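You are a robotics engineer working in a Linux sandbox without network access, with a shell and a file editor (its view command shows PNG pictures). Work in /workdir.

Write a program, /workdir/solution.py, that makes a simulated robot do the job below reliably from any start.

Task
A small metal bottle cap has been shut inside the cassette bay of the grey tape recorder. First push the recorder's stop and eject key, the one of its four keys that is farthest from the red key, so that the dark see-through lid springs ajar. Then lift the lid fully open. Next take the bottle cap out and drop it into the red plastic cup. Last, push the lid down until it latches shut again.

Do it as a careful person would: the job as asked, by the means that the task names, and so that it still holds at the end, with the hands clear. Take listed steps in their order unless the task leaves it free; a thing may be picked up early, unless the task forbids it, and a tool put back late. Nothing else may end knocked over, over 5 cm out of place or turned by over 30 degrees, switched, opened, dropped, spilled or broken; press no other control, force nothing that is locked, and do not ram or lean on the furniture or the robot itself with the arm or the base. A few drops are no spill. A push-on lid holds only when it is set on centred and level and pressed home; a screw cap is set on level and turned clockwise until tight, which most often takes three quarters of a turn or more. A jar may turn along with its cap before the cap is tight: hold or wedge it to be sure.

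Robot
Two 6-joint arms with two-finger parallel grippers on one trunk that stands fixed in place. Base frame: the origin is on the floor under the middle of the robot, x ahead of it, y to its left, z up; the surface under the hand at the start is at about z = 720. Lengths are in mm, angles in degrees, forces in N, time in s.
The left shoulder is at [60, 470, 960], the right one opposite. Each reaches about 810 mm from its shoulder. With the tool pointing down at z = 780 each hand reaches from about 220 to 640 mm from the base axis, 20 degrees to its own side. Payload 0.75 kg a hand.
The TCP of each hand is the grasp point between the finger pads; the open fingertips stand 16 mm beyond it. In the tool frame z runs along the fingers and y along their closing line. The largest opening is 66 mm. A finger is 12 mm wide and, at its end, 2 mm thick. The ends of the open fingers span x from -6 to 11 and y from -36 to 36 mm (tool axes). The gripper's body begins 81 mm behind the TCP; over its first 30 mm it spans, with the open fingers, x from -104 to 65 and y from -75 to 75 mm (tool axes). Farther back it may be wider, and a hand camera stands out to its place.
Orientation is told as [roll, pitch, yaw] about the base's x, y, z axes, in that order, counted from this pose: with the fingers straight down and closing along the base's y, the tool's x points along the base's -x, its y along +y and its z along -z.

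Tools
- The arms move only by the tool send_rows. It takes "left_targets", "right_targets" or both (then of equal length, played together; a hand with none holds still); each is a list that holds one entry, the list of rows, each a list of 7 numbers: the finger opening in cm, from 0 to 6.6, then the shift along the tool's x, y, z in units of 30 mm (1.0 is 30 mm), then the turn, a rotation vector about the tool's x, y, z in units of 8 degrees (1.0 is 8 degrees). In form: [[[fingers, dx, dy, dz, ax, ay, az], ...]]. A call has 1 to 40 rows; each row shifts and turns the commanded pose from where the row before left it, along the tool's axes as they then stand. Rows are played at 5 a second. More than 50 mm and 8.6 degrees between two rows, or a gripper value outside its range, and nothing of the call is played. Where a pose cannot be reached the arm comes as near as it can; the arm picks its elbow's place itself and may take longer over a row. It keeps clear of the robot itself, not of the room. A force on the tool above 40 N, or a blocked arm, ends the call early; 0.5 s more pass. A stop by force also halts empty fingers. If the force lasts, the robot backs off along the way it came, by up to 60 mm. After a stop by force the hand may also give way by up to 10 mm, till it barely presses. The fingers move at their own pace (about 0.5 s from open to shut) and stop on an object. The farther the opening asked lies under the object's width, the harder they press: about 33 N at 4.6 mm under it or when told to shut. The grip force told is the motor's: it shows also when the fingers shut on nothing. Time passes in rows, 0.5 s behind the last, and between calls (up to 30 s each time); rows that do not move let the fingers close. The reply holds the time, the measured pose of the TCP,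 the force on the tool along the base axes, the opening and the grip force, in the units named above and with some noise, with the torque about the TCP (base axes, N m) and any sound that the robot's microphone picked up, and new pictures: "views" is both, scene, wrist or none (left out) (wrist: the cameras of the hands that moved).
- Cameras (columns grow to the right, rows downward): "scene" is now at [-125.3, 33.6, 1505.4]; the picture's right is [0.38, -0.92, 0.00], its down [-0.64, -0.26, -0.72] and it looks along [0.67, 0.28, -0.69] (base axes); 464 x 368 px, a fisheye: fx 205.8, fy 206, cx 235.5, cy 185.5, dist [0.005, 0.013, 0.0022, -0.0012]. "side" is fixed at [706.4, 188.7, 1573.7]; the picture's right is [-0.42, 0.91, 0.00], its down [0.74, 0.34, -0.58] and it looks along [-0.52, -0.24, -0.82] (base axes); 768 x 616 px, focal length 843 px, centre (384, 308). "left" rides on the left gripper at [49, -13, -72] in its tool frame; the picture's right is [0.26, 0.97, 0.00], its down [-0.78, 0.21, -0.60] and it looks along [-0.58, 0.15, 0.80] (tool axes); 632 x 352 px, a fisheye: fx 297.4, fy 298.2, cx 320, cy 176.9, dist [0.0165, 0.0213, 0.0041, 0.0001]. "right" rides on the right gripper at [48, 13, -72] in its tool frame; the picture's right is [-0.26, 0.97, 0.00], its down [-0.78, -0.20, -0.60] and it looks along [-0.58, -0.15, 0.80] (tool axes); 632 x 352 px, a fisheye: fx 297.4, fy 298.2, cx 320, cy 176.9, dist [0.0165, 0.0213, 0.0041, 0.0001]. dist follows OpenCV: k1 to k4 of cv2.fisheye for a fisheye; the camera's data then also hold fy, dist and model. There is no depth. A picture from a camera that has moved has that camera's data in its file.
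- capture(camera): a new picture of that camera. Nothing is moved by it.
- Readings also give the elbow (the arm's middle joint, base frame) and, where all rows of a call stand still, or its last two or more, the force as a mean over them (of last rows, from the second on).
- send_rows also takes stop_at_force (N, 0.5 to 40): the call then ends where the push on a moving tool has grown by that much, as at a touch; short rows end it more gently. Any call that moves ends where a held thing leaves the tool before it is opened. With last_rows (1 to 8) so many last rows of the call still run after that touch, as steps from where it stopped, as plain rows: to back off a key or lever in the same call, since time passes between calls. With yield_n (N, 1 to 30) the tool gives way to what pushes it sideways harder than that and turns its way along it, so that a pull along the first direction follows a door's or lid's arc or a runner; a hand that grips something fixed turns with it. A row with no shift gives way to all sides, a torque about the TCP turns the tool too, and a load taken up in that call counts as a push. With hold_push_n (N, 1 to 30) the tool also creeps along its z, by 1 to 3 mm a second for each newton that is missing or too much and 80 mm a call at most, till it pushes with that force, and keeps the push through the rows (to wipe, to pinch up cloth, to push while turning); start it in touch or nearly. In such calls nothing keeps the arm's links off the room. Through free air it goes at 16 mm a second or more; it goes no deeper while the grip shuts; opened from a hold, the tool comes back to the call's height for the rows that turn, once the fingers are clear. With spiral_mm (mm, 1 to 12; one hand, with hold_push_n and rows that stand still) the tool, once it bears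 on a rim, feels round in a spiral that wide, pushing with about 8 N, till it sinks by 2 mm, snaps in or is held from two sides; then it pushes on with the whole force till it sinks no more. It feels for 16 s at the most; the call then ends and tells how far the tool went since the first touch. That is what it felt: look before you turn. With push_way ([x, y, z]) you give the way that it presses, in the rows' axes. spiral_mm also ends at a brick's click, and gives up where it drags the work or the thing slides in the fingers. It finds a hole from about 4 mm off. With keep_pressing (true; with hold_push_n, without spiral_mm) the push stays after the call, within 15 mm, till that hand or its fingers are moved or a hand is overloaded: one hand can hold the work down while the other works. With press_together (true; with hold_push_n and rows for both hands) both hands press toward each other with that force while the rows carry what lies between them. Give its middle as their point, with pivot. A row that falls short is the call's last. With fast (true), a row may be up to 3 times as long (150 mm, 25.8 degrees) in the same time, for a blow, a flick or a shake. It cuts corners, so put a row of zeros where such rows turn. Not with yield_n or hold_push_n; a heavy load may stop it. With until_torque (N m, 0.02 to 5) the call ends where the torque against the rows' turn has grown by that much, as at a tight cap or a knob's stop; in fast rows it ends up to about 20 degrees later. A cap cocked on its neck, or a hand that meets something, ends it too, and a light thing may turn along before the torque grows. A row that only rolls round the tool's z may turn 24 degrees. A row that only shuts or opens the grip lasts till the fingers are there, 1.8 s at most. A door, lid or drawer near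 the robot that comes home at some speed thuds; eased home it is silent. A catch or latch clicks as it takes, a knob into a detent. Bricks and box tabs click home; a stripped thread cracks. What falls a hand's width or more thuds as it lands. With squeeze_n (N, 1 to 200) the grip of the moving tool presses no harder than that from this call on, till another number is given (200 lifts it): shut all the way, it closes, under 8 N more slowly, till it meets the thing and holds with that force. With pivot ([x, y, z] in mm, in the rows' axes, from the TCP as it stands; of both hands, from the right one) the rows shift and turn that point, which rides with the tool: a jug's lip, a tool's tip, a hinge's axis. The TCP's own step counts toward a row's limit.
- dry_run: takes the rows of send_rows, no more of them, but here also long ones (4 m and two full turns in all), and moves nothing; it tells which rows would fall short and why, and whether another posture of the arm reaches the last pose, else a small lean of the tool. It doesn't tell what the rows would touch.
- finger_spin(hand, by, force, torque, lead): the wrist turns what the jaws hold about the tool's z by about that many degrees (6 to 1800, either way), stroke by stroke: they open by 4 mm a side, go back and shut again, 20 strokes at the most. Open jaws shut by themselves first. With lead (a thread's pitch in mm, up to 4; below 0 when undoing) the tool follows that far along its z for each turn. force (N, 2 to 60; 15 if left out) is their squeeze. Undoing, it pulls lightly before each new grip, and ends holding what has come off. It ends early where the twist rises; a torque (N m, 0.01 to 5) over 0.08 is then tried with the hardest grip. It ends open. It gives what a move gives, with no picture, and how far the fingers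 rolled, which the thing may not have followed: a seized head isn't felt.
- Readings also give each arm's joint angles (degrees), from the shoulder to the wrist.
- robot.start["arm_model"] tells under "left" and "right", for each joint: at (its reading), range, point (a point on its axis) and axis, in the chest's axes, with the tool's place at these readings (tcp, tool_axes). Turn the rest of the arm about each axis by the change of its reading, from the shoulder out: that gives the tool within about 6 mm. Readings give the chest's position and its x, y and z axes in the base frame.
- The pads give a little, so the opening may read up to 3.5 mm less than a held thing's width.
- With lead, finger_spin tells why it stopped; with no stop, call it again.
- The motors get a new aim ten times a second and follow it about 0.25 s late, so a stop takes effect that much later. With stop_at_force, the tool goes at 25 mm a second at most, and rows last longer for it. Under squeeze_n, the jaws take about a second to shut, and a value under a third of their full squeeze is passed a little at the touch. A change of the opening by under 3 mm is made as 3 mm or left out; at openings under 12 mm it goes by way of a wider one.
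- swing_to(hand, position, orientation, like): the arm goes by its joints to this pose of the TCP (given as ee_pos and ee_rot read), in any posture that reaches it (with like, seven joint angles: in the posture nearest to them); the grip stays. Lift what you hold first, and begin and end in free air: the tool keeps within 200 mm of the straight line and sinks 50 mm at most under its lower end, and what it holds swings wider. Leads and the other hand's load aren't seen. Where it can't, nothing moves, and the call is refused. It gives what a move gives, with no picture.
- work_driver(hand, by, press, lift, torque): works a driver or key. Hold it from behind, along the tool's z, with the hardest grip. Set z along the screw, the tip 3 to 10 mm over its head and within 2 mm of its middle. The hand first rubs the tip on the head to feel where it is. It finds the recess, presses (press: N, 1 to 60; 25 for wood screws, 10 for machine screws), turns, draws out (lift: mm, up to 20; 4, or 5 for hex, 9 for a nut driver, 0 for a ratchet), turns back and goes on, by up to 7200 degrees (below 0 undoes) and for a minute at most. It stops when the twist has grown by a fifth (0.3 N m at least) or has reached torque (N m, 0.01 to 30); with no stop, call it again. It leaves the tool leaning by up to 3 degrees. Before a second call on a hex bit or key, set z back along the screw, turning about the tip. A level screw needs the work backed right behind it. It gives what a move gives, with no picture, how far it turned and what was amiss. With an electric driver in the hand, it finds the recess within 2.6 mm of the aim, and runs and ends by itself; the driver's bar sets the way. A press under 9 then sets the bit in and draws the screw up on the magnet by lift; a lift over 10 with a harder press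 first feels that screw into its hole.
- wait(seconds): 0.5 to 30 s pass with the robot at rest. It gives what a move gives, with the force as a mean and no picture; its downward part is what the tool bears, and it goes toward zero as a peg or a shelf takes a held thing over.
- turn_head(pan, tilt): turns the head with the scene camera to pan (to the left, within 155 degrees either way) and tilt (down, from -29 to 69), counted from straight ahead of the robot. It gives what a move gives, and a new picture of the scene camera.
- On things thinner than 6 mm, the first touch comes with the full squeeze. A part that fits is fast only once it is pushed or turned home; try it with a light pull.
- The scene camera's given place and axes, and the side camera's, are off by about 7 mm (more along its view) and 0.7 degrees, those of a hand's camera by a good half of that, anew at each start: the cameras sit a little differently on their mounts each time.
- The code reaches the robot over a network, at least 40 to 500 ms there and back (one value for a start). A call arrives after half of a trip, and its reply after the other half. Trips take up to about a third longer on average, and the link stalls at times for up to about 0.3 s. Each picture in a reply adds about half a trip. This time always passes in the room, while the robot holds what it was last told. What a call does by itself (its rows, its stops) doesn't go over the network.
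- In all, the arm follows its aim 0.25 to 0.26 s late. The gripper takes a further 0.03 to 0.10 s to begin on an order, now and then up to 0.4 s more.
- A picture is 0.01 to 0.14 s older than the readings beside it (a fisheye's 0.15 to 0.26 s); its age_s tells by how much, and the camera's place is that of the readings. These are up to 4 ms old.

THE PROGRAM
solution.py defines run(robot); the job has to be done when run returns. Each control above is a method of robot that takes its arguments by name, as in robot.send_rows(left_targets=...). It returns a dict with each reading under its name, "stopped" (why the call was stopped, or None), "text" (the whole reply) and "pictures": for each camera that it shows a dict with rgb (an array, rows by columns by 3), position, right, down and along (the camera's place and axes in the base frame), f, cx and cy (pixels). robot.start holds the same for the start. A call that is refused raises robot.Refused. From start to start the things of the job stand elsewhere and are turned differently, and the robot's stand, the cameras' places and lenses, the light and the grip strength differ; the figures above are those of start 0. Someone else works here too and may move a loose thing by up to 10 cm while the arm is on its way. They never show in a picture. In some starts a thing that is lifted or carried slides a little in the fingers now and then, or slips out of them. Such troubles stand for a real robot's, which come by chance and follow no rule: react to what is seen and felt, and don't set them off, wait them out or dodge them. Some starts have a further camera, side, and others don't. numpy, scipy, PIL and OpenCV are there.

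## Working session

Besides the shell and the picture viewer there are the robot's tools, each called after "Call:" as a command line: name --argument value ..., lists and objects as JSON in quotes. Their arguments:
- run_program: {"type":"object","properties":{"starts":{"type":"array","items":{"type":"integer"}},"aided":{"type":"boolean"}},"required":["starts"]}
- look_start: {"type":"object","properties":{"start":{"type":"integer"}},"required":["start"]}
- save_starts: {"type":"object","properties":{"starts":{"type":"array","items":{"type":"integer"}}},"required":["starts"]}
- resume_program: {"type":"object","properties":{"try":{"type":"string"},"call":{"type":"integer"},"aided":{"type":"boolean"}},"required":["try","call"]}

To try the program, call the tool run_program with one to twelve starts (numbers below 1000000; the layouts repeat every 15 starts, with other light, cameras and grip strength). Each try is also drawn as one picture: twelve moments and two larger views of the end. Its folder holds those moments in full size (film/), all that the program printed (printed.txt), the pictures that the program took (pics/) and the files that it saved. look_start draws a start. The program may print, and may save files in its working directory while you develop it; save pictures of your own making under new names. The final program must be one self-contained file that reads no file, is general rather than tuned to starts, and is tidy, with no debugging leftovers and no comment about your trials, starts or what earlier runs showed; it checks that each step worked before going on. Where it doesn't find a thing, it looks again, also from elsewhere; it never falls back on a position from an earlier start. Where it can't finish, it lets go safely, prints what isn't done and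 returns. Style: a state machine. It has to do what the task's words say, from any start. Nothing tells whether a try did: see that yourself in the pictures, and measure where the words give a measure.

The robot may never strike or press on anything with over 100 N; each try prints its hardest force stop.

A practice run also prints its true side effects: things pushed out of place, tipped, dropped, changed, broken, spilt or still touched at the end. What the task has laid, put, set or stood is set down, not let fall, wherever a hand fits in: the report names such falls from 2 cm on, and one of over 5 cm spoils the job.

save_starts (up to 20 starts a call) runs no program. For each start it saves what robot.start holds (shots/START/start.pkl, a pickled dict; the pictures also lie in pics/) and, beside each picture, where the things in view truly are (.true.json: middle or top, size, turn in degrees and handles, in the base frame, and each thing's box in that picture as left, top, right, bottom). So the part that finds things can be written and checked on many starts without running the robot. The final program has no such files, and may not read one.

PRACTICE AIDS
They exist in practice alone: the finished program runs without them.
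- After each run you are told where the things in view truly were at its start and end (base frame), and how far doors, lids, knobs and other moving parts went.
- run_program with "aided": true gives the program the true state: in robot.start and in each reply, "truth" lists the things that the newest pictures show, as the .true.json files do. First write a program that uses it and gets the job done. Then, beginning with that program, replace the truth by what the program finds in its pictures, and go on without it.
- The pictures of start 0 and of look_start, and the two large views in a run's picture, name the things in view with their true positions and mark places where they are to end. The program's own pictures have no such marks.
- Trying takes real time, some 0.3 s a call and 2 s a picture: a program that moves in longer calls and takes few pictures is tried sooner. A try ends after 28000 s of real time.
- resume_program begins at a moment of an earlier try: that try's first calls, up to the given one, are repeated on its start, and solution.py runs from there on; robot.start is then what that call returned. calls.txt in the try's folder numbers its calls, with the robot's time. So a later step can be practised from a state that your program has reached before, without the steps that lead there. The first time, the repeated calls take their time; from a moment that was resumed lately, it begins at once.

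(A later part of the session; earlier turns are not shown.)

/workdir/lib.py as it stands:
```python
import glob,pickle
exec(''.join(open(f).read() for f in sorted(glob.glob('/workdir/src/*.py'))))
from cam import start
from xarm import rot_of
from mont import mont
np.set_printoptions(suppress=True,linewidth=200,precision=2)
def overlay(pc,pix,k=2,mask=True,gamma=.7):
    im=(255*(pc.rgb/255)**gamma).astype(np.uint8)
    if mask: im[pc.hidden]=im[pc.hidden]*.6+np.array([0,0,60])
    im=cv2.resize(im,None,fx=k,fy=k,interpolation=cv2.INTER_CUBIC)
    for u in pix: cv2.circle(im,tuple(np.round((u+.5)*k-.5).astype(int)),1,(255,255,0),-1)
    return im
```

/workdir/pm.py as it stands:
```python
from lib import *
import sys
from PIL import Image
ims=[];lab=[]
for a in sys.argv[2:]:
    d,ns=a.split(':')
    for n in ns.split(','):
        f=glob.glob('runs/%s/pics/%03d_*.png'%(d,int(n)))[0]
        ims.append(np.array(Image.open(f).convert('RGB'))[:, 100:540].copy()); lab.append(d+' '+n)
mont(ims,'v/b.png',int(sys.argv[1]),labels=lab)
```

Call:
run_program --starts '[401,402,403,404,405,406,407,408,409,410,411,412]'

```text
start 401: the program ran to its end; ended at 172 s after 72 calls; force stops 0; side effects: none; picture: runs/036_start401/film.png
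truly, at the start (base frame, mm): tape stop and eject button middle [532.0, -129.0, 777.0], slid to -0.0 (shut 0.0, open 4.0); cassette lid middle [466.0, -180.0, 775.0], turned to -0.0 degrees (shut 0.0, open 100.0); plastic cup middle [397.0, 71.0, 770.0], turned -7.0 degrees; lid middle [320.0, 170.0, 930.0], turned 90.0 degrees; water bottle middle [320.0, 170.0, 826.0], turned 90.0 degrees; headphones middle [466.0, -435.0, 758.0], turned -90.0 degrees; recorder plug middle [310.0, -60.0, 754.0], turned 90.0 degrees; tape record button middle [532.0, -231.0, 777.0], slid to -0.0 (shut 0.0, open 4.0); tape recorder middle [440.0, -180.0, 746.0], turned 90.0 degrees; tape play button middle [532.0, -197.0, 777.0], slid to -0.0 (shut 0.0, open 4.0); flight case plug middle [310.0, -550.0, 754.0], turned 90.0 degrees; tape rewind button middle [532.0, -163.0, 777.0], slid to -0.0 (shut 0.0, open 4.0); recorder cord middle [426.0, -48.0, 733.0]; flight case cord middle [428.0, -617.0, 735.0]; cassette middle [665.0, -300.0, 725.0], turned 107.0 degrees
truly, at the end (base frame, mm): tape stop and eject button middle [532.0, -129.0, 777.0], slid to -0.0 (shut 0.0, open 4.0); cassette lid middle [466.0, -180.0, 775.0], turned to -0.0 degrees (shut 0.0, open 100.0); plastic cup middle [397.0, 71.0, 770.0], turned -7.0 degrees; tape rewind button middle [532.0, -163.0, 777.0], slid to -0.0 (shut 0.0, open 4.0); tape play button middle [532.0, -197.0, 777.0], slid to -0.0 (shut 0.0, open 4.0); tape record button middle [532.0, -231.0, 777.0], slid to -0.0 (shut 0.0, open 4.0); tape recorder middle [440.0, -180.0, 746.0], turned 90.0 degrees; lid middle [320.0, 170.0, 930.0], turned 90.0 degrees; recorder plug middle [310.0, -60.0, 754.0], turned 90.0 degrees; recorder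 cord middle [426.0, -48.0, 733.0]; headphones middle [466.0, -435.0, 758.0], turned -90.0 degrees; water bottle middle [320.0, 170.0, 826.0], turned 90.0 degrees; cassette middle [690.0, -160.0, 725.0], turned 81.0 degrees; cassette middle [665.0, -300.0, 725.0], turned 107.0 degrees; record cleaning mat middle [600.0, 85.0, 721.0], turned 90.0 degrees; sponge middle [680.0, -450.0, 736.0]
truly, parts that move: tape stop and eject button slides from 0 (shut) to 4 (open) mm: -0 at the start, -0 to 4 on the way, -0 at the end; cassette lid turns from 0 (shut) to 100 (open) degrees: -0 at the start, -0 to 100 on the way, -0 at the end; tape record button slides from 0 (shut) to 4 (open) mm: -0 at the start, -0 to -0 on the way, -0 at the end; tape play button slides from 0 (shut) to 4 (open) mm: -0 at the start, -0 to -0 on the way, -0 at the end; tape rewind button slides from 0 (shut) to 4 (open) mm: -0 at the start, -0 to -0 on the way, -0 at the end
Done: the cap is in the cup and the lid is latched.

start 402: the program ran to its end; ended at 229 s after 97 calls; force stops 0; side effects: none; picture: runs/036_start402/film.png
truly, at the start (base frame, mm): tape stop and eject button middle [582.0, -129.0, 777.0], slid to -0.0 (shut 0.0, open 4.0); cassette lid middle [516.0, -180.0, 775.0], turned to -0.0 degrees (shut 0.0, open 100.0); plastic cup middle [421.0, 73.0, 770.0], turned -133.0 degrees; lid middle [370.0, 170.0, 930.0], turned 90.0 degrees; water bottle middle [370.0, 170.0, 826.0], turned 90.0 degrees; recorder plug middle [360.0, -60.0, 754.0], turned 90.0 degrees; headphones middle [516.0, -435.0, 758.0], turned -90.0 degrees; tape recorder middle [490.0, -180.0, 746.0], turned 90.0 degrees; tape record button middle [582.0, -231.0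, 777.0], slid to -0.0 (shut 0.0, open 4.0); recorder cord middle [476.0, -48.0, 733.0]; tape play button middle [582.0, -197.0, 777.0], slid to -0.0 (shut 0.0, open 4.0); tape rewind button middle [582.0, -163.0, 777.0], slid to -0.0 (shut 0.0, open 4.0); flight case plug middle [360.0, -550.0, 754.0], turned 90.0 degrees
truly, at the end (base frame, mm): tape stop and eject button middle [582.0, -129.0, 777.0], slid to -0.0 (shut 0.0, open 4.0); cassette lid middle [517.0, -179.0, 775.0], turned to -0.0 degrees (shut 0.0, open 100.0); plastic cup middle [421.0, 72.0, 770.0], turned -132.0 degrees; tape play button middle [582.0, -197.0, 777.0], slid to -0.0 (shut 0.0, open 4.0); tape rewind button middle [582.0, -163.0, 777.0], slid to -0.0 (shut 0.0, open 4.0); tape record button middle [582.0, -231.0, 777.0], slid to -0.0 (shut 0.0, open 4.0); tape recorder middle [490.0, -180.0, 746.0], turned 90.0 degrees; lid middle [370.0, 170.0, 930.0], turned 90.0 degrees; recorder plug middle [360.0, -60.0, 754.0], turned 90.0 degrees; recorder cord middle [476.0, -47.0, 733.0]; headphones middle [516.0, -435.0, 758.0], turned -90.0 degrees; water bottle middle [370.0, 170.0, 826.0], turned 90.0 degrees; cassette middle [740.0, -160.0, 725.0], turned 81.0 degrees; cassette middle [715.0, -300.0, 725.0], turned 107.0 degrees; record cleaning mat middle [650.0, 85.0, 721.0], turned 90.0 degrees; sponge middle [730.0, -450.0, 736.0]
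truly, parts that move: tape stop and eject button slides from 0 (shut) to 4 (open) mm: -0 at the start, -0 to 4 on the way, -0 at the end; cassette lid turns from 0 (shut) to 100 (open) degrees: -0 at the start, -0 to 98.7 on the way, -0 at the end; tape record button slides from 0 (shut) to 4 (open) mm: -0 at the start, -0 to -0 on the way, -0 at the end; tape play button slides from 0 (shut) to 4 (open) mm: -0 at the start, -0 to -0 on the way, -0 at the end; tape rewind button slides from 0 (shut) to 4 (open) mm: -0 at the start, -0 to -0 on the way, -0 at the end
take_cap: the fingers missed the cap
Done: the cap is in the cup and the lid is latched.

start 403: the program ran to its end; ended at 185 s after 73 calls; force stops 0; side effects: none; picture: runs/036_start403/film.png
truly, at the start (base frame, mm): tape stop and eject button middle [532.0, -29.0, 777.0], slid to -0.0 (shut 0.0, open 4.0); cassette lid middle [466.0, -80.0, 775.0], turned to -0.0 degrees (shut 0.0, open 100.0); plastic cup middle [392.0, 119.0, 770.0], turned 86.0 degrees; lid middle [320.0, 270.0, 930.0], turned 90.0 degrees; water bottle middle [320.0, 270.0, 826.0], turned 90.0 degrees; recorder plug middle [310.0, 40.0, 754.0], turned 90.0 degrees; tape recorder middle [440.0, -80.0, 746.0], turned 90.0 degrees; tape record button middle [532.0, -131.0, 777.0], slid to -0.0 (shut 0.0, open 4.0); headphones middle [466.0, -335.0, 758.0], turned -90.0 degrees; tape play button middle [532.0, -97.0, 777.0], slid to -0.0 (shut 0.0, open 4.0); recorder cord middle [426.0, 52.0, 733.0]; tape rewind button middle [532.0, -63.0, 777.0], slid to -0.0 (shut 0.0, open 4.0); flight case plug middle [310.0, -450.0, 754.0], turned 90.0 degrees
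truly, at the end (base frame, mm): tape stop and eject button middle [532.0, -29.0, 777.0], slid to -0.0 (shut 0.0, open 4.0); cassette lid middle [466.0, -80.0, 775.0], turned to -0.0 degrees (shut 0.0, open 100.0); plastic cup middle [392.0, 119.0, 770.0], turned 86.0 degrees; lid middle [320.0, 270.0, 930.0], turned 90.0 degrees; tape rewind button middle [532.0, -63.0, 777.0], slid to -0.0 (shut 0.0, open 4.0); tape play button middle [532.0, -97.0, 777.0], slid to -0.0 (shut 0.0, open 4.0); tape record button middle [532.0, -131.0, 777.0], slid to -0.0 (shut 0.0, open 4.0); tape recorder middle [440.0, -80.0, 746.0], turned 90.0 degrees; recorder plug middle [310.0, 40.0, 754.0], turned 90.0 degrees; recorder cord middle [426.0, 52.0, 733.0]; water bottle middle [320.0, 270.0, 826.0], turned 90.0 degrees; headphones middle [466.0, -335.0, 758.0], turned -90.0 degrees; cassette middle [690.0, -60.0, 725.0], turned 81.0 degrees; cassette middle [665.0, -200.0, 725.0], turned 107.0 degrees; record cleaning mat middle [600.0, 185.0, 721.0], turned 90.0 degrees; sponge middle [680.0, -350.0, 736.0]
truly, parts that move: tape stop and eject button slides from 0 (shut) to 4 (open) mm: -0 at the start, -0 to 3.9 on the way, -0 at the end; cassette lid turns from 0 (shut) to 100 (open) degrees: -0 at the start, -0 to 100 on the way, -0 at the end; tape record button slides from 0 (shut) to 4 (open) mm: -0 at the start, -0 to -0 on the way, -0 at the end; tape play button slides from 0 (shut) to 4 (open) mm: -0 at the start, -0 to -0 on the way, -0 at the end; tape rewind button slides from 0 (shut) to 4 (open) mm: -0 at the start, -0 to -0 on the way, -0 at the end
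Done: the cap is in the cup and the lid is latched.

start 404: the program ran to its end; ended at 174 s after 72 calls; force stops 0; side effects: none; picture: runs/036_start404/film.png
truly, at the start (base frame, mm): tape stop and eject button middle [582.0, -129.0, 777.0], slid to -0.0 (shut 0.0, open 4.0); cassette lid middle [516.0, -180.0, 775.0], turned to -0.0 degrees (shut 0.0, open 100.0); plastic cup middle [352.0, 54.0, 770.0], turned -110.0 degrees; lid middle [370.0, 170.0, 930.0], turned 90.0 degrees; water bottle middle [370.0, 170.0, 826.0], turned 90.0 degrees; recorder plug middle [360.0, -60.0, 754.0], turned 90.0 degrees; recorder cord middle [476.0, -48.0, 733.0]; tape recorder middle [490.0, -180.0, 746.0], turned 90.0 degrees; tape rewind button middle [582.0, -163.0, 777.0], slid to -0.0 (shut 0.0, open 4.0); tape record button middle [582.0, -231.0, 777.0], slid to -0.0 (shut 0.0, open 4.0); tape play button middle [582.0, -197.0, 777.0], slid to -0.0 (shut 0.0, open 4.0); headphones middle [516.0, -435.0, 758.0], turned -90.0 degrees; record cleaning mat middle [650.0, 85.0, 721.0], turned 90.0 degrees; flight case plug middle [360.0, -550.0, 754.0], turned 90.0 degrees
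truly, at the end (base frame, mm): tape stop and eject button middle [582.0, -129.0, 777.0], slid to -0.0 (shut 0.0, open 4.0); cassette lid middle [516.0, -180.0, 775.0], turned to -0.0 degrees (shut 0.0, open 100.0); plastic cup middle [352.0, 54.0, 770.0], turned -110.0 degrees; tape rewind button middle [582.0, -163.0, 777.0], slid to -0.0 (shut 0.0, open 4.0); tape play button middle [582.0, -197.0, 777.0], slid to -0.0 (shut 0.0, open 4.0); tape record button middle [582.0, -231.0, 777.0], slid to -0.0 (shut 0.0, open 4.0); tape recorder middle [490.0, -180.0, 746.0], turned 90.0 degrees; lid middle [370.0, 170.0, 930.0], turned 90.0 degrees; recorder plug middle [360.0, -60.0, 754.0], turned 90.0 degrees; recorder cord middle [475.0, -48.0, 733.0]; headphones middle [516.0, -435.0, 758.0], turned -90.0 degrees; water bottle middle [370.0, 170.0, 826.0], turned 90.0 degrees; cassette middle [740.0, -160.0, 725.0], turned 81.0 degrees; cassette middle [715.0, -300.0, 725.0], turned 107.0 degrees; record cleaning mat middle [650.0, 85.0, 721.0], turned 90.0 degrees; sponge middle [730.0, -450.0, 736.0]
truly, parts that move: tape stop and eject button slides from 0 (shut) to 4 (open) mm: -0 at the start, -0 to 4 on the way, -0 at the end; cassette lid turns from 0 (shut) to 100 (open) degrees: -0 at the start, -0 to 100 on the way, -0 at the end; tape rewind button slides from 0 (shut) to 4 (open) mm: -0 at the start, -0 to -0 on the way, -0 at the end; tape record button slides from 0 (shut) to 4 (open) mm: -0 at the start, -0 to -0 on the way, -0 at the end; tape play button slides from 0 (shut) to 4 (open) mm: -0 at the start, -0 to -0 on the way, -0 at the end
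Done: the cap is in the cup and the lid is latched.

start 405: the program ran to its end; ended at 267 s after 104 calls; force stops 0; side effects: none; picture: runs/036_start405/film.png
truly, at the start (base frame, mm): tape stop and eject button middle [532.0, -79.0, 777.0], slid to -0.0 (shut 0.0, open 4.0); cassette lid middle [466.0, -130.0, 775.0], turned to -0.0 degrees (shut 0.0, open 100.0); plastic cup middle [311.0, 112.0, 770.0], turned 136.0 degrees; lid middle [320.0, 220.0, 930.0], turned 90.0 degrees; water bottle middle [320.0, 220.0, 826.0], turned 90.0 degrees; recorder plug middle [310.0, -10.0, 754.0], turned 90.0 degrees; recorder cord middle [426.0, 2.0, 733.0]; tape recorder middle [440.0, -130.0, 746.0], turned 90.0 degrees; tape rewind button middle [532.0, -113.0, 777.0], slid to -0.0 (shut 0.0, open 4.0); headphones middle [466.0, -385.0, 758.0], turned -90.0 degrees; tape record button middle [532.0, -181.0, 777.0], slid to -0.0 (shut 0.0, open 4.0); tape play button middle [532.0, -147.0, 777.0], slid to -0.0 (shut 0.0, open 4.0); record cleaning mat middle [600.0, 135.0, 721.0], turned 90.0 degrees; flight case plug middle [310.0, -500.0, 754.0], turned 90.0 degrees
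truly, at the end (base frame, mm): tape stop and eject button middle [532.0, -79.0, 777.0], slid to -0.0 (shut 0.0, open 4.0); cassette lid middle [466.0, -130.0, 775.0], turned to -0.0 degrees (shut 0.0, open 100.0); plastic cup middle [311.0, 112.0, 770.0], turned 136.0 degrees; lid middle [320.0, 220.0, 930.0], turned 90.0 degrees; tape rewind button middle [532.0, -113.0, 777.0], slid to -0.0 (shut 0.0, open 4.0); tape play button middle [532.0, -147.0, 777.0], slid to -0.0 (shut 0.0, open 4.0); tape record button middle [532.0, -181.0, 777.0], slid to -0.0 (shut 0.0, open 4.0); tape recorder middle [440.0, -130.0, 746.0], turned 90.0 degrees; recorder plug middle [310.0, -10.0, 754.0], turned 90.0 degrees; recorder cord middle [425.0, 2.0, 733.0]; water bottle middle [320.0, 220.0, 826.0], turned 90.0 degrees; headphones middle [466.0, -385.0, 758.0], turned -90.0 degrees; cassette middle [690.0, -110.0, 725.0], turned 81.0 degrees; cassette middle [665.0, -250.0, 725.0], turned 107.0 degrees; record cleaning mat middle [600.0, 135.0, 721.0], turned 90.0 degrees; sponge middle [680.0, -400.0, 736.0]
truly, parts that move: tape stop and eject button slides from 0 (shut) to 4 (open) mm: -0 at the start, -0 to 3.1 on the way, -0 at the end; cassette lid turns from 0 (shut) to 100 (open) degrees: -0 at the start, -0 to 100 on the way, -0 at the end; tape rewind button slides from 0 (shut) to 4 (open) mm: -0 at the start, -0 to -0 on the way, -0 at the end; tape record button slides from 0 (shut) to 4 (open) mm: -0 at the start, -0 to -0 on the way, -0 at the end; tape play button slides from 0 (shut) to 4 (open) mm: -0 at the start, -0 to -0 on the way, -0 at the end
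take_cap: the cap has left the fingers
Done: the cap is in the cup and the lid is latched.

start 406: the program ran to its end; ended at 695 s after 233 calls; force stops 0; side effects: none; picture: runs/036_start406/film.png
truly, at the start (base frame, mm): tape stop and eject button middle [582.0, -129.0, 777.0], slid to -0.0 (shut 0.0, open 4.0); cassette lid middle [516.0, -180.0, 775.0], turned to -0.0 degrees (shut 0.0, open 100.0); plastic cup middle [321.0, 56.0, 770.0], turned -172.0 degrees; lid middle [370.0, 170.0, 930.0], turned 90.0 degrees; water bottle middle [370.0, 170.0, 826.0], turned 90.0 degrees; recorder plug middle [360.0, -60.0, 754.0], turned 90.0 degrees; recorder cord middle [476.0, -48.0, 733.0]; headphones middle [516.0, -435.0, 758.0], turned -90.0 degrees; tape recorder middle [490.0, -180.0, 746.0], turned 90.0 degrees; tape record button middle [582.0, -231.0, 777.0], slid to -0.0 (shut 0.0, open 4.0); tape play button middle [582.0, -197.0, 777.0], slid to -0.0 (shut 0.0, open 4.0); flight case plug middle [360.0, -550.0, 754.0], turned 90.0 degrees; tape rewind button middle [582.0, -163.0, 777.0], slid to -0.0 (shut 0.0, open 4.0); record cleaning mat middle [650.0, 85.0, 721.0], turned 90.0 degrees
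truly, at the end (base frame, mm): tape stop and eject button middle [581.0, -129.0, 777.0], slid to -0.0 (shut 0.0, open 4.0); cassette lid middle [515.0, -180.0, 775.0], turned to -0.0 degrees (shut 0.0, open 100.0); bottle cap middle [668.0, -136.0, 723.0], turned -58.0 degrees; plastic cup middle [321.0, 56.0, 770.0], turned -172.0 degrees; tape rewind button middle [581.0, -163.0, 777.0], slid to -0.0 (shut 0.0, open 4.0); tape play button middle [581.0, -197.0, 777.0], slid to -0.0 (shut 0.0, open 4.0); tape record button middle [581.0, -231.0, 777.0], slid to -0.0 (shut 0.0, open 4.0); tape recorder middle [489.0, -180.0, 746.0], turned 90.0 degrees; lid middle [370.0, 170.0, 930.0], turned 90.0 degrees; recorder plug middle [360.0, -60.0, 754.0], turned 90.0 degrees; recorder cord middle [475.0, -48.0, 733.0]; headphones middle [516.0, -435.0, 758.0], turned -90.0 degrees; water bottle middle [370.0, 170.0, 826.0], turned 90.0 degrees; cassette middle [740.0, -160.0, 725.0], turned 81.0 degrees; cassette middle [715.0, -300.0, 725.0], turned 107.0 degrees; record cleaning mat middle [650.0, 85.0, 721.0], turned 90.0 degrees
truly, parts that move: tape stop and eject button slides from 0 (shut) to 4 (open) mm: -0 at the start, -0 to 2.8 on the way, -0 at the end; cassette lid turns from 0 (shut) to 100 (open) degrees: -0 at the start, -0 to 100 on the way, -0 at the end; tape record button slides from 0 (shut) to 4 (open) mm: -0 at the start, -0 to -0 on the way, -0 at the end; tape play button slides from 0 (shut) to 4 (open) mm: -0 at the start, -0 to -0 on the way, -0 at the end; tape rewind button slides from 0 (shut) to 4 (open) mm: -0 at the start, -0 to -0 on the way, -0 at the end
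open_lid: a move was stopped
open_lid: the recorder is not where it was
take_cap: the cap has left the fingers
take_cap: the cap has left the fingers
take_cap: the cap is not where it was
drop_cap: the cap has left the fingers
Not done: the cap is not in the cup.

start 407: the program ran to its end; ended at 175 s after 73 calls; force stops 0; side effects: none; picture: runs/036_start407/film.png
truly, at the start (base frame, mm): tape stop and eject button middle [532.0, -79.0, 777.0], slid to -0.0 (shut 0.0, open 4.0); cassette lid middle [466.0, -130.0, 775.0], turned to -0.0 degrees (shut 0.0, open 100.0); plastic cup middle [363.0, 100.0, 770.0], turned 1.0 degrees; lid middle [320.0, 220.0, 930.0], turned 90.0 degrees; water bottle middle [320.0, 220.0, 826.0], turned 90.0 degrees; recorder plug middle [310.0, -10.0, 754.0], turned 90.0 degrees; recorder cord middle [426.0, 2.0, 733.0]; tape record button middle [532.0, -181.0, 777.0], slid to -0.0 (shut 0.0, open 4.0); tape recorder middle [440.0, -130.0, 746.0], turned 90.0 degrees; tape play button middle [532.0, -147.0, 777.0], slid to -0.0 (shut 0.0, open 4.0); tape rewind button middle [532.0, -113.0, 777.0], slid to -0.0 (shut 0.0, open 4.0); headphones middle [466.0, -385.0, 758.0], turned -90.0 degrees; record cleaning mat middle [600.0, 135.0, 721.0], turned 90.0 degrees; flight case plug middle [310.0, -500.0, 754.0], turned 90.0 degrees
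truly, at the end (base frame, mm): tape stop and eject button middle [532.0, -79.0, 777.0], slid to -0.0 (shut 0.0, open 4.0); cassette lid middle [466.0, -130.0, 775.0], turned to -0.0 degrees (shut 0.0, open 100.0); plastic cup middle [363.0, 100.0, 770.0], turned 1.0 degrees; lid middle [320.0, 220.0, 930.0], turned 90.0 degrees; tape rewind button middle [532.0, -113.0, 777.0], slid to -0.0 (shut 0.0, open 4.0); tape play button middle [532.0, -147.0, 777.0], slid to -0.0 (shut 0.0, open 4.0); tape record button middle [532.0, -181.0, 777.0], slid to -0.0 (shut 0.0, open 4.0); tape recorder middle [440.0, -130.0, 746.0], turned 90.0 degrees; recorder plug middle [310.0, -10.0, 754.0], turned 90.0 degrees; recorder cord middle [425.0, 2.0, 733.0]; water bottle middle [320.0, 220.0, 826.0], turned 90.0 degrees; headphones middle [466.0, -385.0, 758.0], turned -90.0 degrees; cassette middle [690.0, -110.0, 725.0], turned 81.0 degrees; cassette middle [665.0, -250.0, 725.0], turned 107.0 degrees; record cleaning mat middle [600.0, 135.0, 721.0], turned 90.0 degrees; sponge middle [680.0, -400.0, 736.0]
truly, parts that move: tape stop and eject button slides from 0 (shut) to 4 (open) mm: -0 at the start, -0 to 3.5 on the way, -0 at the end; cassette lid turns from 0 (shut) to 100 (open) degrees: -0 at the start, -0 to 100 on the way, -0 at the end; tape record button slides from 0 (shut) to 4 (open) mm: -0 at the start, -0 to -0 on the way, -0 at the end; tape play button slides from 0 (shut) to 4 (open) mm: -0 at the start, -0 to -0 on the way, -0 at the end; tape rewind button slides from 0 (shut) to 4 (open) mm: -0 at the start, -0 to -0 on the way, -0 at the end
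Done: the cap is in the cup and the lid is latched.

start 408: the program ran to its end; ended at 346 s after 136 calls; force stops 0; side effects: none; picture: runs/036_start408/film.png
truly, at the start (base frame, mm): tape stop and eject button middle [582.0, -79.0, 777.0], slid to -0.0 (shut 0.0, open 4.0); cassette lid middle [516.0, -130.0, 775.0], turned to -0.0 degrees (shut 0.0, open 100.0); plastic cup middle [435.0, 133.0, 770.0], turned -88.0 degrees; lid middle [370.0, 220.0, 930.0], turned 90.0 degrees; water bottle middle [370.0, 220.0, 826.0], turned 90.0 degrees; recorder plug middle [360.0, -10.0, 754.0], turned 90.0 degrees; headphones middle [516.0, -385.0, 758.0], turned -90.0 degrees; tape record button middle [582.0, -181.0, 777.0], slid to -0.0 (shut 0.0, open 4.0); recorder cord middle [476.0, 2.0, 733.0]; tape play button middle [582.0, -147.0, 777.0], slid to -0.0 (shut 0.0, open 4.0); flight case plug middle [360.0, -500.0, 754.0], turned 90.0 degrees; tape recorder middle [490.0, -130.0, 746.0], turned 90.0 degrees; tape rewind button middle [582.0, -113.0, 777.0], slid to -0.0 (shut 0.0, open 4.0); flight case cord middle [478.0, -567.0, 735.0]; cassette middle [715.0, -250.0, 725.0], turned 107.0 degrees; record cleaning mat middle [650.0, 135.0, 721.0], turned 90.0 degrees
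truly, at the end (base frame, mm): tape stop and eject button middle [581.0, -79.0, 777.0], slid to -0.0 (shut 0.0, open 4.0); cassette lid middle [516.0, -130.0, 775.0], turned to 0.1 degrees (shut 0.0, open 100.0); plastic cup middle [435.0, 133.0, 770.0], turned -88.0 degrees; lid middle [370.0, 220.0, 930.0], turned 90.0 degrees; tape rewind button middle [581.0, -113.0, 777.0], slid to -0.0 (shut 0.0, open 4.0); tape play button middle [581.0, -147.0, 777.0], slid to -0.0 (shut 0.0, open 4.0); tape record button middle [581.0, -181.0, 777.0], slid to -0.0 (shut 0.0, open 4.0); tape recorder middle [489.0, -130.0, 746.0], turned 90.0 degrees; recorder plug middle [360.0, -10.0, 754.0], turned 90.0 degrees; recorder cord middle [475.0, 2.0, 733.0]; water bottle middle [370.0, 220.0, 826.0], turned 90.0 degrees; headphones middle [516.0, -385.0, 758.0], turned -90.0 degrees; cassette middle [740.0, -110.0, 725.0], turned 81.0 degrees; cassette middle [715.0, -250.0, 725.0], turned 107.0 degrees; record cleaning mat middle [650.0, 135.0, 721.0], turned 90.0 degrees; sponge middle [730.0, -400.0, 736.0]
truly, parts that move: tape stop and eject button slides from 0 (shut) to 4 (open) mm: -0 at the start, -0 to 3 on the way, -0 at the end; cassette lid turns from 0 (shut) to 100 (open) degrees: -0 at the start, -0 to 100 on the way, 0.1 at the end; tape record button slides from 0 (shut) to 4 (open) mm: -0 at the start, -0 to -0 on the way, -0 at the end; tape play button slides from 0 (shut) to 4 (open) mm: -0 at the start, -0 to -0 on the way, -0 at the end; tape rewind button slides from 0 (shut) to 4 (open) mm: -0 at the start, -0 to -0 on the way, -0 at the end
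take_cap: the cap has left the fingers
take_cap: the cap has left the fingers
Done: the cap is in the cup and the lid is latched.

start 409: the program ran to its end; ended at 197 s after 73 calls; force stops 0; side effects: none; picture: runs/036_start409/film.png
truly, at the start (base frame, mm): tape stop and eject button middle [532.0, -79.0, 777.0], slid to -0.0 (shut 0.0, open 4.0); cassette lid middle [466.0, -130.0, 775.0], turned to -0.0 degrees (shut 0.0, open 100.0); plastic cup middle [377.0, 128.0, 770.0], turned 108.0 degrees; lid middle [320.0, 220.0, 930.0], turned 90.0 degrees; recorder plug middle [310.0, -10.0, 754.0], turned 90.0 degrees; water bottle middle [320.0, 220.0, 826.0], turned 90.0 degrees; recorder cord middle [426.0, 2.0, 733.0]; tape recorder middle [440.0, -130.0, 746.0], turned 90.0 degrees; tape rewind button middle [532.0, -113.0, 777.0], slid to -0.0 (shut 0.0, open 4.0); tape play button middle [532.0, -147.0, 777.0], slid to -0.0 (shut 0.0, open 4.0); tape record button middle [532.0, -181.0, 777.0], slid to -0.0 (shut 0.0, open 4.0); headphones middle [466.0, -385.0, 758.0], turned -90.0 degrees; record cleaning mat middle [600.0, 135.0, 721.0], turned 90.0 degrees; flight case plug middle [310.0, -500.0, 754.0], turned 90.0 degrees
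truly, at the end (base frame, mm): tape stop and eject button middle [531.0, -79.0, 777.0], slid to -0.0 (shut 0.0, open 4.0); cassette lid middle [466.0, -130.0, 775.0], turned to -0.0 degrees (shut 0.0, open 100.0); plastic cup middle [377.0, 128.0, 770.0], turned 108.0 degrees; lid middle [320.0, 220.0, 930.0], turned 90.0 degrees; tape rewind button middle [531.0, -113.0, 777.0], slid to -0.0 (shut 0.0, open 4.0); tape play button middle [531.0, -147.0, 777.0], slid to -0.0 (shut 0.0, open 4.0); tape record button middle [532.0, -181.0, 777.0], slid to -0.0 (shut 0.0, open 4.0); tape recorder middle [439.0, -130.0, 746.0], turned 90.0 degrees; recorder plug middle [310.0, -10.0, 754.0], turned 90.0 degrees; recorder cord middle [425.0, 2.0, 733.0]; water bottle middle [320.0, 220.0, 826.0], turned 90.0 degrees; headphones middle [466.0, -385.0, 758.0], turned -90.0 degrees; cassette middle [690.0, -110.0, 725.0], turned 81.0 degrees; cassette middle [665.0, -250.0, 725.0], turned 107.0 degrees; record cleaning mat middle [600.0, 135.0, 721.0], turned 90.0 degrees; sponge middle [680.0, -400.0, 736.0]
truly, parts that move: tape stop and eject button slides from 0 (shut) to 4 (open) mm: -0 at the start, -0 to 3.3 on the way, -0 at the end; cassette lid turns from 0 (shut) to 100 (open) degrees: -0 at the start, -0 to 100 on the way, -0 at the end; tape rewind button slides from 0 (shut) to 4 (open) mm: -0 at the start, -0 to -0 on the way, -0 at the end; tape play button slides from 0 (shut) to 4 (open) mm: -0 at the start, -0 to -0 on the way, -0 at the end; tape record button slides from 0 (shut) to 4 (open) mm: -0 at the start, -0 to -0 on the way, -0 at the end
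Done: the cap is in the cup and the lid is latched.

start 410: the program ran to its end; ended at 172 s after 72 calls; force stops 0; side effects: none; picture: runs/036_start410/film.png
truly, at the start (base frame, mm): tape stop and eject button middle [582.0, -79.0, 777.0], slid to -0.0 (shut 0.0, open 4.0); cassette lid middle [516.0, -130.0, 775.0], turned to -0.0 degrees (shut 0.0, open 100.0); plastic cup middle [348.0, 132.0, 770.0], turned 79.0 degrees; lid middle [370.0, 220.0, 930.0], turned 90.0 degrees; water bottle middle [370.0, 220.0, 826.0], turned 90.0 degrees; recorder plug middle [360.0, -10.0, 754.0], turned 90.0 degrees; recorder cord middle [476.0, 2.0, 733.0]; tape recorder middle [490.0, -130.0, 746.0], turned 90.0 degrees; tape rewind button middle [582.0, -113.0, 777.0], slid to -0.0 (shut 0.0, open 4.0); tape record button middle [582.0, -181.0, 777.0], slid to -0.0 (shut 0.0, open 4.0); tape play button middle [582.0, -147.0, 777.0], slid to -0.0 (shut 0.0, open 4.0); record cleaning mat middle [650.0, 135.0, 721.0], turned 90.0 degrees; headphones middle [516.0, -385.0, 758.0], turned -90.0 degrees
truly, at the end (base frame, mm): tape stop and eject button middle [582.0, -79.0, 777.0], slid to -0.0 (shut 0.0, open 4.0); cassette lid middle [516.0, -130.0, 775.0], turned to -0.0 degrees (shut 0.0, open 100.0); plastic cup middle [348.0, 131.0, 770.0], turned 79.0 degrees; lid middle [370.0, 220.0, 930.0], turned 90.0 degrees; tape play button middle [582.0, -147.0, 777.0], slid to -0.0 (shut 0.0, open 4.0); tape rewind button middle [582.0, -113.0, 777.0], slid to -0.0 (shut 0.0, open 4.0); tape record button middle [582.0, -181.0, 777.0], slid to -0.0 (shut 0.0, open 4.0); tape recorder middle [490.0, -130.0, 746.0], turned 90.0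 degrees; recorder plug middle [360.0, -10.0, 754.0], turned 90.0 degrees; recorder cord middle [476.0, 2.0, 733.0]; water bottle middle [370.0, 220.0, 826.0], turned 90.0 degrees; headphones middle [516.0, -385.0, 758.0], turned -90.0 degrees; cassette middle [740.0, -110.0, 725.0], turned 81.0 degrees; cassette middle [715.0, -250.0, 725.0], turned 107.0 degrees; record cleaning mat middle [650.0, 135.0, 721.0], turned 90.0 degrees; sponge middle [730.0, -400.0, 736.0]
truly, parts that move: tape stop and eject button slides from 0 (shut) to 4 (open) mm: -0 at the start, -0 to 3.9 on the way, -0 at the end; cassette lid turns from 0 (shut) to 100 (open) degrees: -0 at the start, -0 to 100 on the way, -0 at the end; tape rewind button slides from 0 (shut) to 4 (open) mm: -0 at the start, -0 to -0 on the way, -0 at the end; tape record button slides from 0 (shut) to 4 (open) mm: -0 at the start, -0 to -0 on the way, -0 at the end; tape play button slides from 0 (shut) to 4 (open) mm: -0 at the start, -0 to -0 on the way, -0 at the end
Done: the cap is in the cup and the lid is latched.

start 411: the program ran to its end; ended at 221 s after 87 calls; force stops 0; side effects: none; picture: runs/036_start411/film.png
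truly, at the start (base frame, mm): tape stop and eject button middle [582.0, -79.0, 777.0], slid to -0.0 (shut 0.0, open 4.0); cassette lid middle [516.0, -130.0, 775.0], turned to -0.0 degrees (shut 0.0, open 100.0); plastic cup middle [347.0, 119.0, 770.0], turned 109.0 degrees; lid middle [370.0, 220.0, 930.0], turned 90.0 degrees; recorder plug middle [360.0, -10.0, 754.0], turned 90.0 degrees; water bottle middle [370.0, 220.0, 826.0], turned 90.0 degrees; recorder cord middle [476.0, 2.0, 733.0]; tape recorder middle [490.0, -130.0, 746.0], turned 90.0 degrees; headphones middle [516.0, -385.0, 758.0], turned -90.0 degrees; tape rewind button middle [582.0, -113.0, 777.0], slid to -0.0 (shut 0.0, open 4.0); tape record button middle [582.0, -181.0, 777.0], slid to -0.0 (shut 0.0, open 4.0); tape play button middle [582.0, -147.0, 777.0], slid to -0.0 (shut 0.0, open 4.0); flight case plug middle [360.0, -500.0, 754.0], turned 90.0 degrees; record cleaning mat middle [650.0, 135.0, 721.0], turned 90.0 degrees
truly, at the end (base frame, mm): tape stop and eject button middle [582.0, -79.0, 777.0], slid to -0.0 (shut 0.0, open 4.0); cassette lid middle [516.0, -130.0, 775.0], turned to -0.0 degrees (shut 0.0, open 100.0); plastic cup middle [347.0, 119.0, 770.0], turned 109.0 degrees; lid middle [370.0, 220.0, 930.0], turned 90.0 degrees; tape rewind button middle [582.0, -113.0, 777.0], slid to -0.0 (shut 0.0, open 4.0); tape play button middle [582.0, -147.0, 777.0], slid to -0.0 (shut 0.0, open 4.0); tape record button middle [582.0, -181.0, 777.0], slid to -0.0 (shut 0.0, open 4.0); tape recorder middle [490.0, -130.0, 746.0], turned 90.0 degrees; recorder plug middle [360.0, -10.0, 754.0], turned 90.0 degrees; recorder cord middle [475.0, 2.0, 733.0]; water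 bottle middle [370.0, 220.0, 826.0], turned 90.0 degrees; headphones middle [516.0, -385.0, 758.0], turned -90.0 degrees; cassette middle [740.0, -110.0, 725.0], turned 81.0 degrees; cassette middle [715.0, -250.0, 725.0], turned 107.0 degrees; record cleaning mat middle [650.0, 135.0, 721.0], turned 90.0 degrees; sponge middle [730.0, -400.0, 736.0]
truly, parts that move: tape stop and eject button slides from 0 (shut) to 4 (open) mm: -0 at the start, -0 to 4 on the way, -0 at the end; cassette lid turns from 0 (shut) to 100 (open) degrees: -0 at the start, -0 to 100 on the way, -0 at the end; tape rewind button slides from 0 (shut) to 4 (open) mm: -0 at the start, -0 to -0 on the way, -0 at the end; tape record button slides from 0 (shut) to 4 (open) mm: -0 at the start, -0 to -0 on the way, -0 at the end; tape play button slides from 0 (shut) to 4 (open) mm: -0 at the start, -0 to -0 on the way, -0 at the end
take_cap: something is in the way of the fingers
Done: the cap is in the cup and the lid is latched.

start 412: the program ran to its end; ended at 199 s after 86 calls; force stops 0; side effects: none; picture: runs/036_start412/film.png
truly, at the start (base frame, mm): tape stop and eject button middle [532.0, -129.0, 777.0], slid to -0.0 (shut 0.0, open 4.0); cassette lid middle [466.0, -180.0, 775.0], turned to -0.0 degrees (shut 0.0, open 100.0); plastic cup middle [299.0, 54.0, 770.0], turned 1.0 degrees; lid middle [320.0, 170.0, 930.0], turned 90.0 degrees; water bottle middle [320.0, 170.0, 826.0], turned 90.0 degrees; recorder plug middle [310.0, -60.0, 754.0], turned 90.0 degrees; recorder cord middle [426.0, -48.0, 733.0]; tape recorder middle [440.0, -180.0, 746.0], turned 90.0 degrees; tape rewind button middle [532.0, -163.0, 777.0], slid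 to -0.0 (shut 0.0, open 4.0); headphones middle [466.0, -435.0, 758.0], turned -90.0 degrees; tape play button middle [532.0, -197.0, 777.0], slid to -0.0 (shut 0.0, open 4.0); record cleaning mat middle [600.0, 85.0, 721.0], turned 90.0 degrees; tape record button middle [532.0, -231.0, 777.0], slid to -0.0 (shut 0.0, open 4.0); flight case plug middle [310.0, -550.0, 754.0], turned 90.0 degrees
truly, at the end (base frame, mm): tape stop and eject button middle [531.0, -129.0, 777.0], slid to -0.0 (shut 0.0, open 4.0); cassette lid middle [466.0, -180.0, 775.0], turned to -0.0 degrees (shut 0.0, open 100.0); plastic cup middle [299.0, 54.0, 770.0], turned 1.0 degrees; tape rewind button middle [531.0, -163.0, 777.0], slid to -0.0 (shut 0.0, open 4.0); tape play button middle [531.0, -197.0, 777.0], slid to -0.0 (shut 0.0, open 4.0); tape record button middle [532.0, -231.0, 777.0], slid to -0.0 (shut 0.0, open 4.0); tape recorder middle [439.0, -180.0, 746.0], turned 90.0 degrees; lid middle [320.0, 170.0, 930.0], turned 90.0 degrees; recorder plug middle [310.0, -60.0, 754.0], turned 90.0 degrees; recorder cord middle [425.0, -48.0, 733.0]; headphones middle [466.0, -435.0, 758.0], turned -90.0 degrees; water bottle middle [320.0, 170.0, 826.0], turned 90.0 degrees; cassette middle [690.0, -160.0, 725.0], turned 81.0 degrees; cassette middle [665.0, -300.0, 725.0], turned 107.0 degrees; record cleaning mat middle [600.0, 85.0, 721.0], turned 90.0 degrees; sponge middle [680.0, -450.0, 736.0]
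truly, parts that move: tape stop and eject button slides from 0 (shut) to 4 (open) mm: -0 at the start, -0 to 3.8 on the way, -0 at the end; cassette lid turns from 0 (shut) to 100 (open) degrees: -0 at the start, -0 to 100 on the way, -0 at the end; tape rewind button slides from 0 (shut) to 4 (open) mm: -0 at the start, -0 to -0 on the way, -0 at the end; tape play button slides from 0 (shut) to 4 (open) mm: -0 at the start, -0 to -0 on the way, -0 at the end; tape record button slides from 0 (shut) to 4 (open) mm: -0 at the start, -0 to -0 on the way, -0 at the end
Done: the cap is in the cup and the lid is latched.
```

```bash
cd /workdir && python3 - <<'EOF'
import glob,json,os
for d in ('406',):
    L=[]
    for f in sorted(glob.glob('runs/036_start%s/pics/*.json'%d)):
        j=json.load(open(f)); L.append('%s%s(%d,%d,%d)'%(os.path.basename(f)[:3],os.path.basename(f)[4],*j['position']))
    print(' '.join(L))
EOF
sed -n 26,52p runs/036_start406/calls.txt | tr '\n' ';'; cat dev.py | head -70 | cut -c1-170
```

```text
000l(298,60,1077) 000r(305,-296,1153) 000s(-129,-11,1490) 000s(-145,-399,1523) 005r(329,-118,1098) 007r(330,-118,1098) 010r(381,-184,1054) 013r(388,46,1144) 016r(399,-186,1001) 018r(500,-193,921) 022r(516,-181,886) 025r(525,-170,863) 030r(432,-170,987) 034r(485,-172,927) 037r(490,-171,900) 039r(491,-170,884) 051r(349,-113,1102) 054r(381,-183,1054) 058r(298,-169,864) 061r(337,-168,869) 063r(351,-170,871) 072r(387,-187,1058) 076r(311,-171,882) 078r(348,-177,873) 081r(360,-178,872) 089r(383,-193,1051) 095r(335,-125,1100) 098r(381,-185,1050) 101r(523,-277,972) 106r(553,-253,850) 108r(553,-253,839) 110r(552,-251,826) 112r(552,-251,816) 114r(553,-250,814) 124r(341,-113,1119) 126r(383,-184,1057) 129r(526,-279,972) 133r(550,-255,849) 136r(552,-254,839) 138r(549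,-253,825) 140r(552,-250,818) 142r(551,-249,814) 151r(327,-112,1117) 154r(382,-186,1059) 156r(523,-281,971) 161r(559,-195,868) 168r(324,-110,1104) 170r(384,-183,1054) 172r(523,-281,972) 177r(494,-164,898) 179r(500,-171,881) 181r(500,-170,867) 183r(501,-168,862) 185r(501,-168,857) 189r(498,-168,857) 198r(340,-113,1100) 201r(387,-184,1055) 203r(523,-279,971) 205r(634,-155,976) 208r(416,-62,1057) 210r(319,44,962) 212r(335,42,1004) 214r(518,-191,994) 216r(458,67,972) 219r(512,-86,1061) 221r(456,22,1058) 226l(329,115,1095) 228l(473,-61,1069) 230l(557,-4,1072) 232l(585,-28,980) 237r(330,-118,1098) 239r(330,-117,1098) 241r(380,-187,1053) 243r(639,-173,1066) 245r(661,-161,972) 250l(329,115,1099) 252l(460,-61,1073) 254l(547,-7,1070) 256l(578,-30,980) 261r(331,-116,1100) 263r(332,-116,1099) 265r(377,-185,1056) 267r(379,-183,1053) 274r(426,-173,984)
26 61.4 s capture;27 64.5 s send_rows;28 64.6 s capture;29 67.7 s send_rows;30 67.9 s capture;31 70.3 s send_rows;32 73.9 s send_rows;33 81.0 s send_rows;34 82.7 s send_rows;35 84.1 s send_rows;36 86.5 s send_rows;37 87.3 s swing_to;38 90.8 s send_rows;39 91.0 s capture;40 97.2 s send_rows;41 97.3 s capture;42 105.2 s send_rows;43 107.3 s send_rows;44 107.4 s capture;45 111.1 s send_rows;46 111.2 s capture;47 114.1 s send_rows;48 114.3 s capture;49 116.7 s send_rows;50 120.4 s send_rows;51 121.6 s send_rows;52 123.3 s send_rows;

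# ================= development harness (not part of the final program)
import pickle, time, traceback
np.set_printoptions(suppress=True, linewidth=220, precision=1)
LOG = []; STATES = []
class Spy:
    def __init__(s, robot): s._r = robot; s.start = robot.start; s.Refused = robot.Refused; s.n = 0; s.last = robot.start
    def __getattr__(s, name):
        f = getattr(s._r, name)
        def call(**k):
            r = f(**k); s.n += 1; LOG.append(dict(call=name, n=s.n, args=k, r=r)); s.last = r
            return r
        return call
def _truth(r):
    o = ''
    for t in r.get('truth') or []:
        if t['name'] == 'cassette lid': o += ' LID %s' % t.get('now')
        if t['name'] in ('bottle cap', 'plastic cup', 'tape recorder'): o += ' %s %s' % (t['name'][-3:], [int(v) for v in t['centre']])
    return o
_follow = Arm.follow
def follow(s, path, free=True, hold=1):
    d = _follow(s, path, free, hold); aim = s.forward(path[-1])[0]
    print('  #%d t%.0f %s move' % (s.robot.n, s.reply['t'], s.side[0]), aim.place, 'err', s.pose.place - aim.place, 'w', s.width, s.heard, s.reply['stopped'] or '', '' if
    return d
Arm.follow = follow
_grip = Arm.grip
def grip(s, *a, **k):
    p = s.pose.place; d = _grip(s, *a, **k); print('  #%d grip' % s.robot.n, a, k, 'w', s.width, 'F', s.read('finger_force'), 'moved', s.pose.place - p, s.heard); return 
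Arm.grip = grip
_capture = World.capture
def capture(s, *a, **k):
    _capture(s, *a, **k); LOG[-1]['world'] = dict(values=s.values.copy(), cov=s.covariance.copy(), mount=(s.mount.place, s.mount.axes), told=(s.told.place, s.told.axes), 
    print('  #%d look' % s.robot.n, _truth(s.robot.last))
World.capture = capture
_adopt = World.adopt
def adopt(s, fit):
    ok = _adopt(s, fit); LOG[-1]['fit'] = dict(values=fit.values.copy(), ok=ok, q=fit.quality)
    print('     fit', ok, fit.values, 'n', fit.seen, 'q %.2f' % fit.quality); return ok
World.adopt = adopt
def _named(name):
    f = getattr(Job, name)
    def g(s, *a): print('==', name); STATES.append(name); return f(s, *a)
    g.__name__ = name; setattr(Job, name, g)
for _n in ('change_hands', 'get_bearings', 'find_recorder', 'find_cup', 'find_bottle', 'press_key', 'open_lid', 'take_cap', 'plan_pick', 'slide_cap', 'lower_lid', 'give_u
    if hasattr(Job, _n): _named(_n)
_run = run
def run(robot):
    LOG.append(dict(call='start', n=0, r=robot.start))
    try: _run(Spy(robot))
    except Exception: print(traceback.format_exc()[-900:])
    finally:
        pickle.dump(LOG, open('log.pkl', 'wb'))
        print(' ' * 2500); print(' '.join(STATES))
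_pg = plan_grasp
def plan_grasp(world, foot, *a, **k):
    t = time.time(); r = _pg(world, foot, *a, **k)
    if not k and a[0] is PINCH: print('  plan_grasp', world.arm.side[0], world.frame().inverse()(foot), 'lid %.0f' % world.lid, r and (r.lean, r.yaw, round(float(r.room),
    return r
_pd = plan_drag
def plan_drag(*a):
    t = time.time(); r = _pd(*a); print('  plan_grasp drag', r and (r[0], len(r[1]), r[1][-1]), '%.1fs' % (time.time() - t)); return r
def _desc(world, p):
    if p is None: return 'None'
    return 'lean %.0f turned %.0f' % (np.degrees(np.arccos(-p.axes[2, 2])), (azimuth_of(p.axes[:, 1]) - world.arm.toward(p.place) + 90) % 360 - 180)
_pr = plan_release
def plan_release(world, *a):
    t = time.time(); r = _pr(world, *a); print('  plan_release', world.cup, world.bottle, _desc(world, r), '%.1fs' % (time.time() - t)); return r
_pv = plan_view
def plan_view(world, place, *a):
```

```bash
cd /workdir && sed -i 's/ims.append(np.array(Image.open(f).convert(.RGB.))\[:, 100:540\].copy())/ims.append(cv2.resize((255*(np.array(Image.open(f).convert("RGB"))[:, 100:540]\/255)**.7).astype(np.uint8),None,fx=.8,fy=.8,interpolation=cv2.INTER_AREA))/' pm.py && python3 pm.py 5 036_start406:39,51,54,63,72,81,89,114,129,142,156,161,172,189,198,203,205,232,245,256; grep -n "def from\|resume" *.sh | head
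```

```text
(no output)
```

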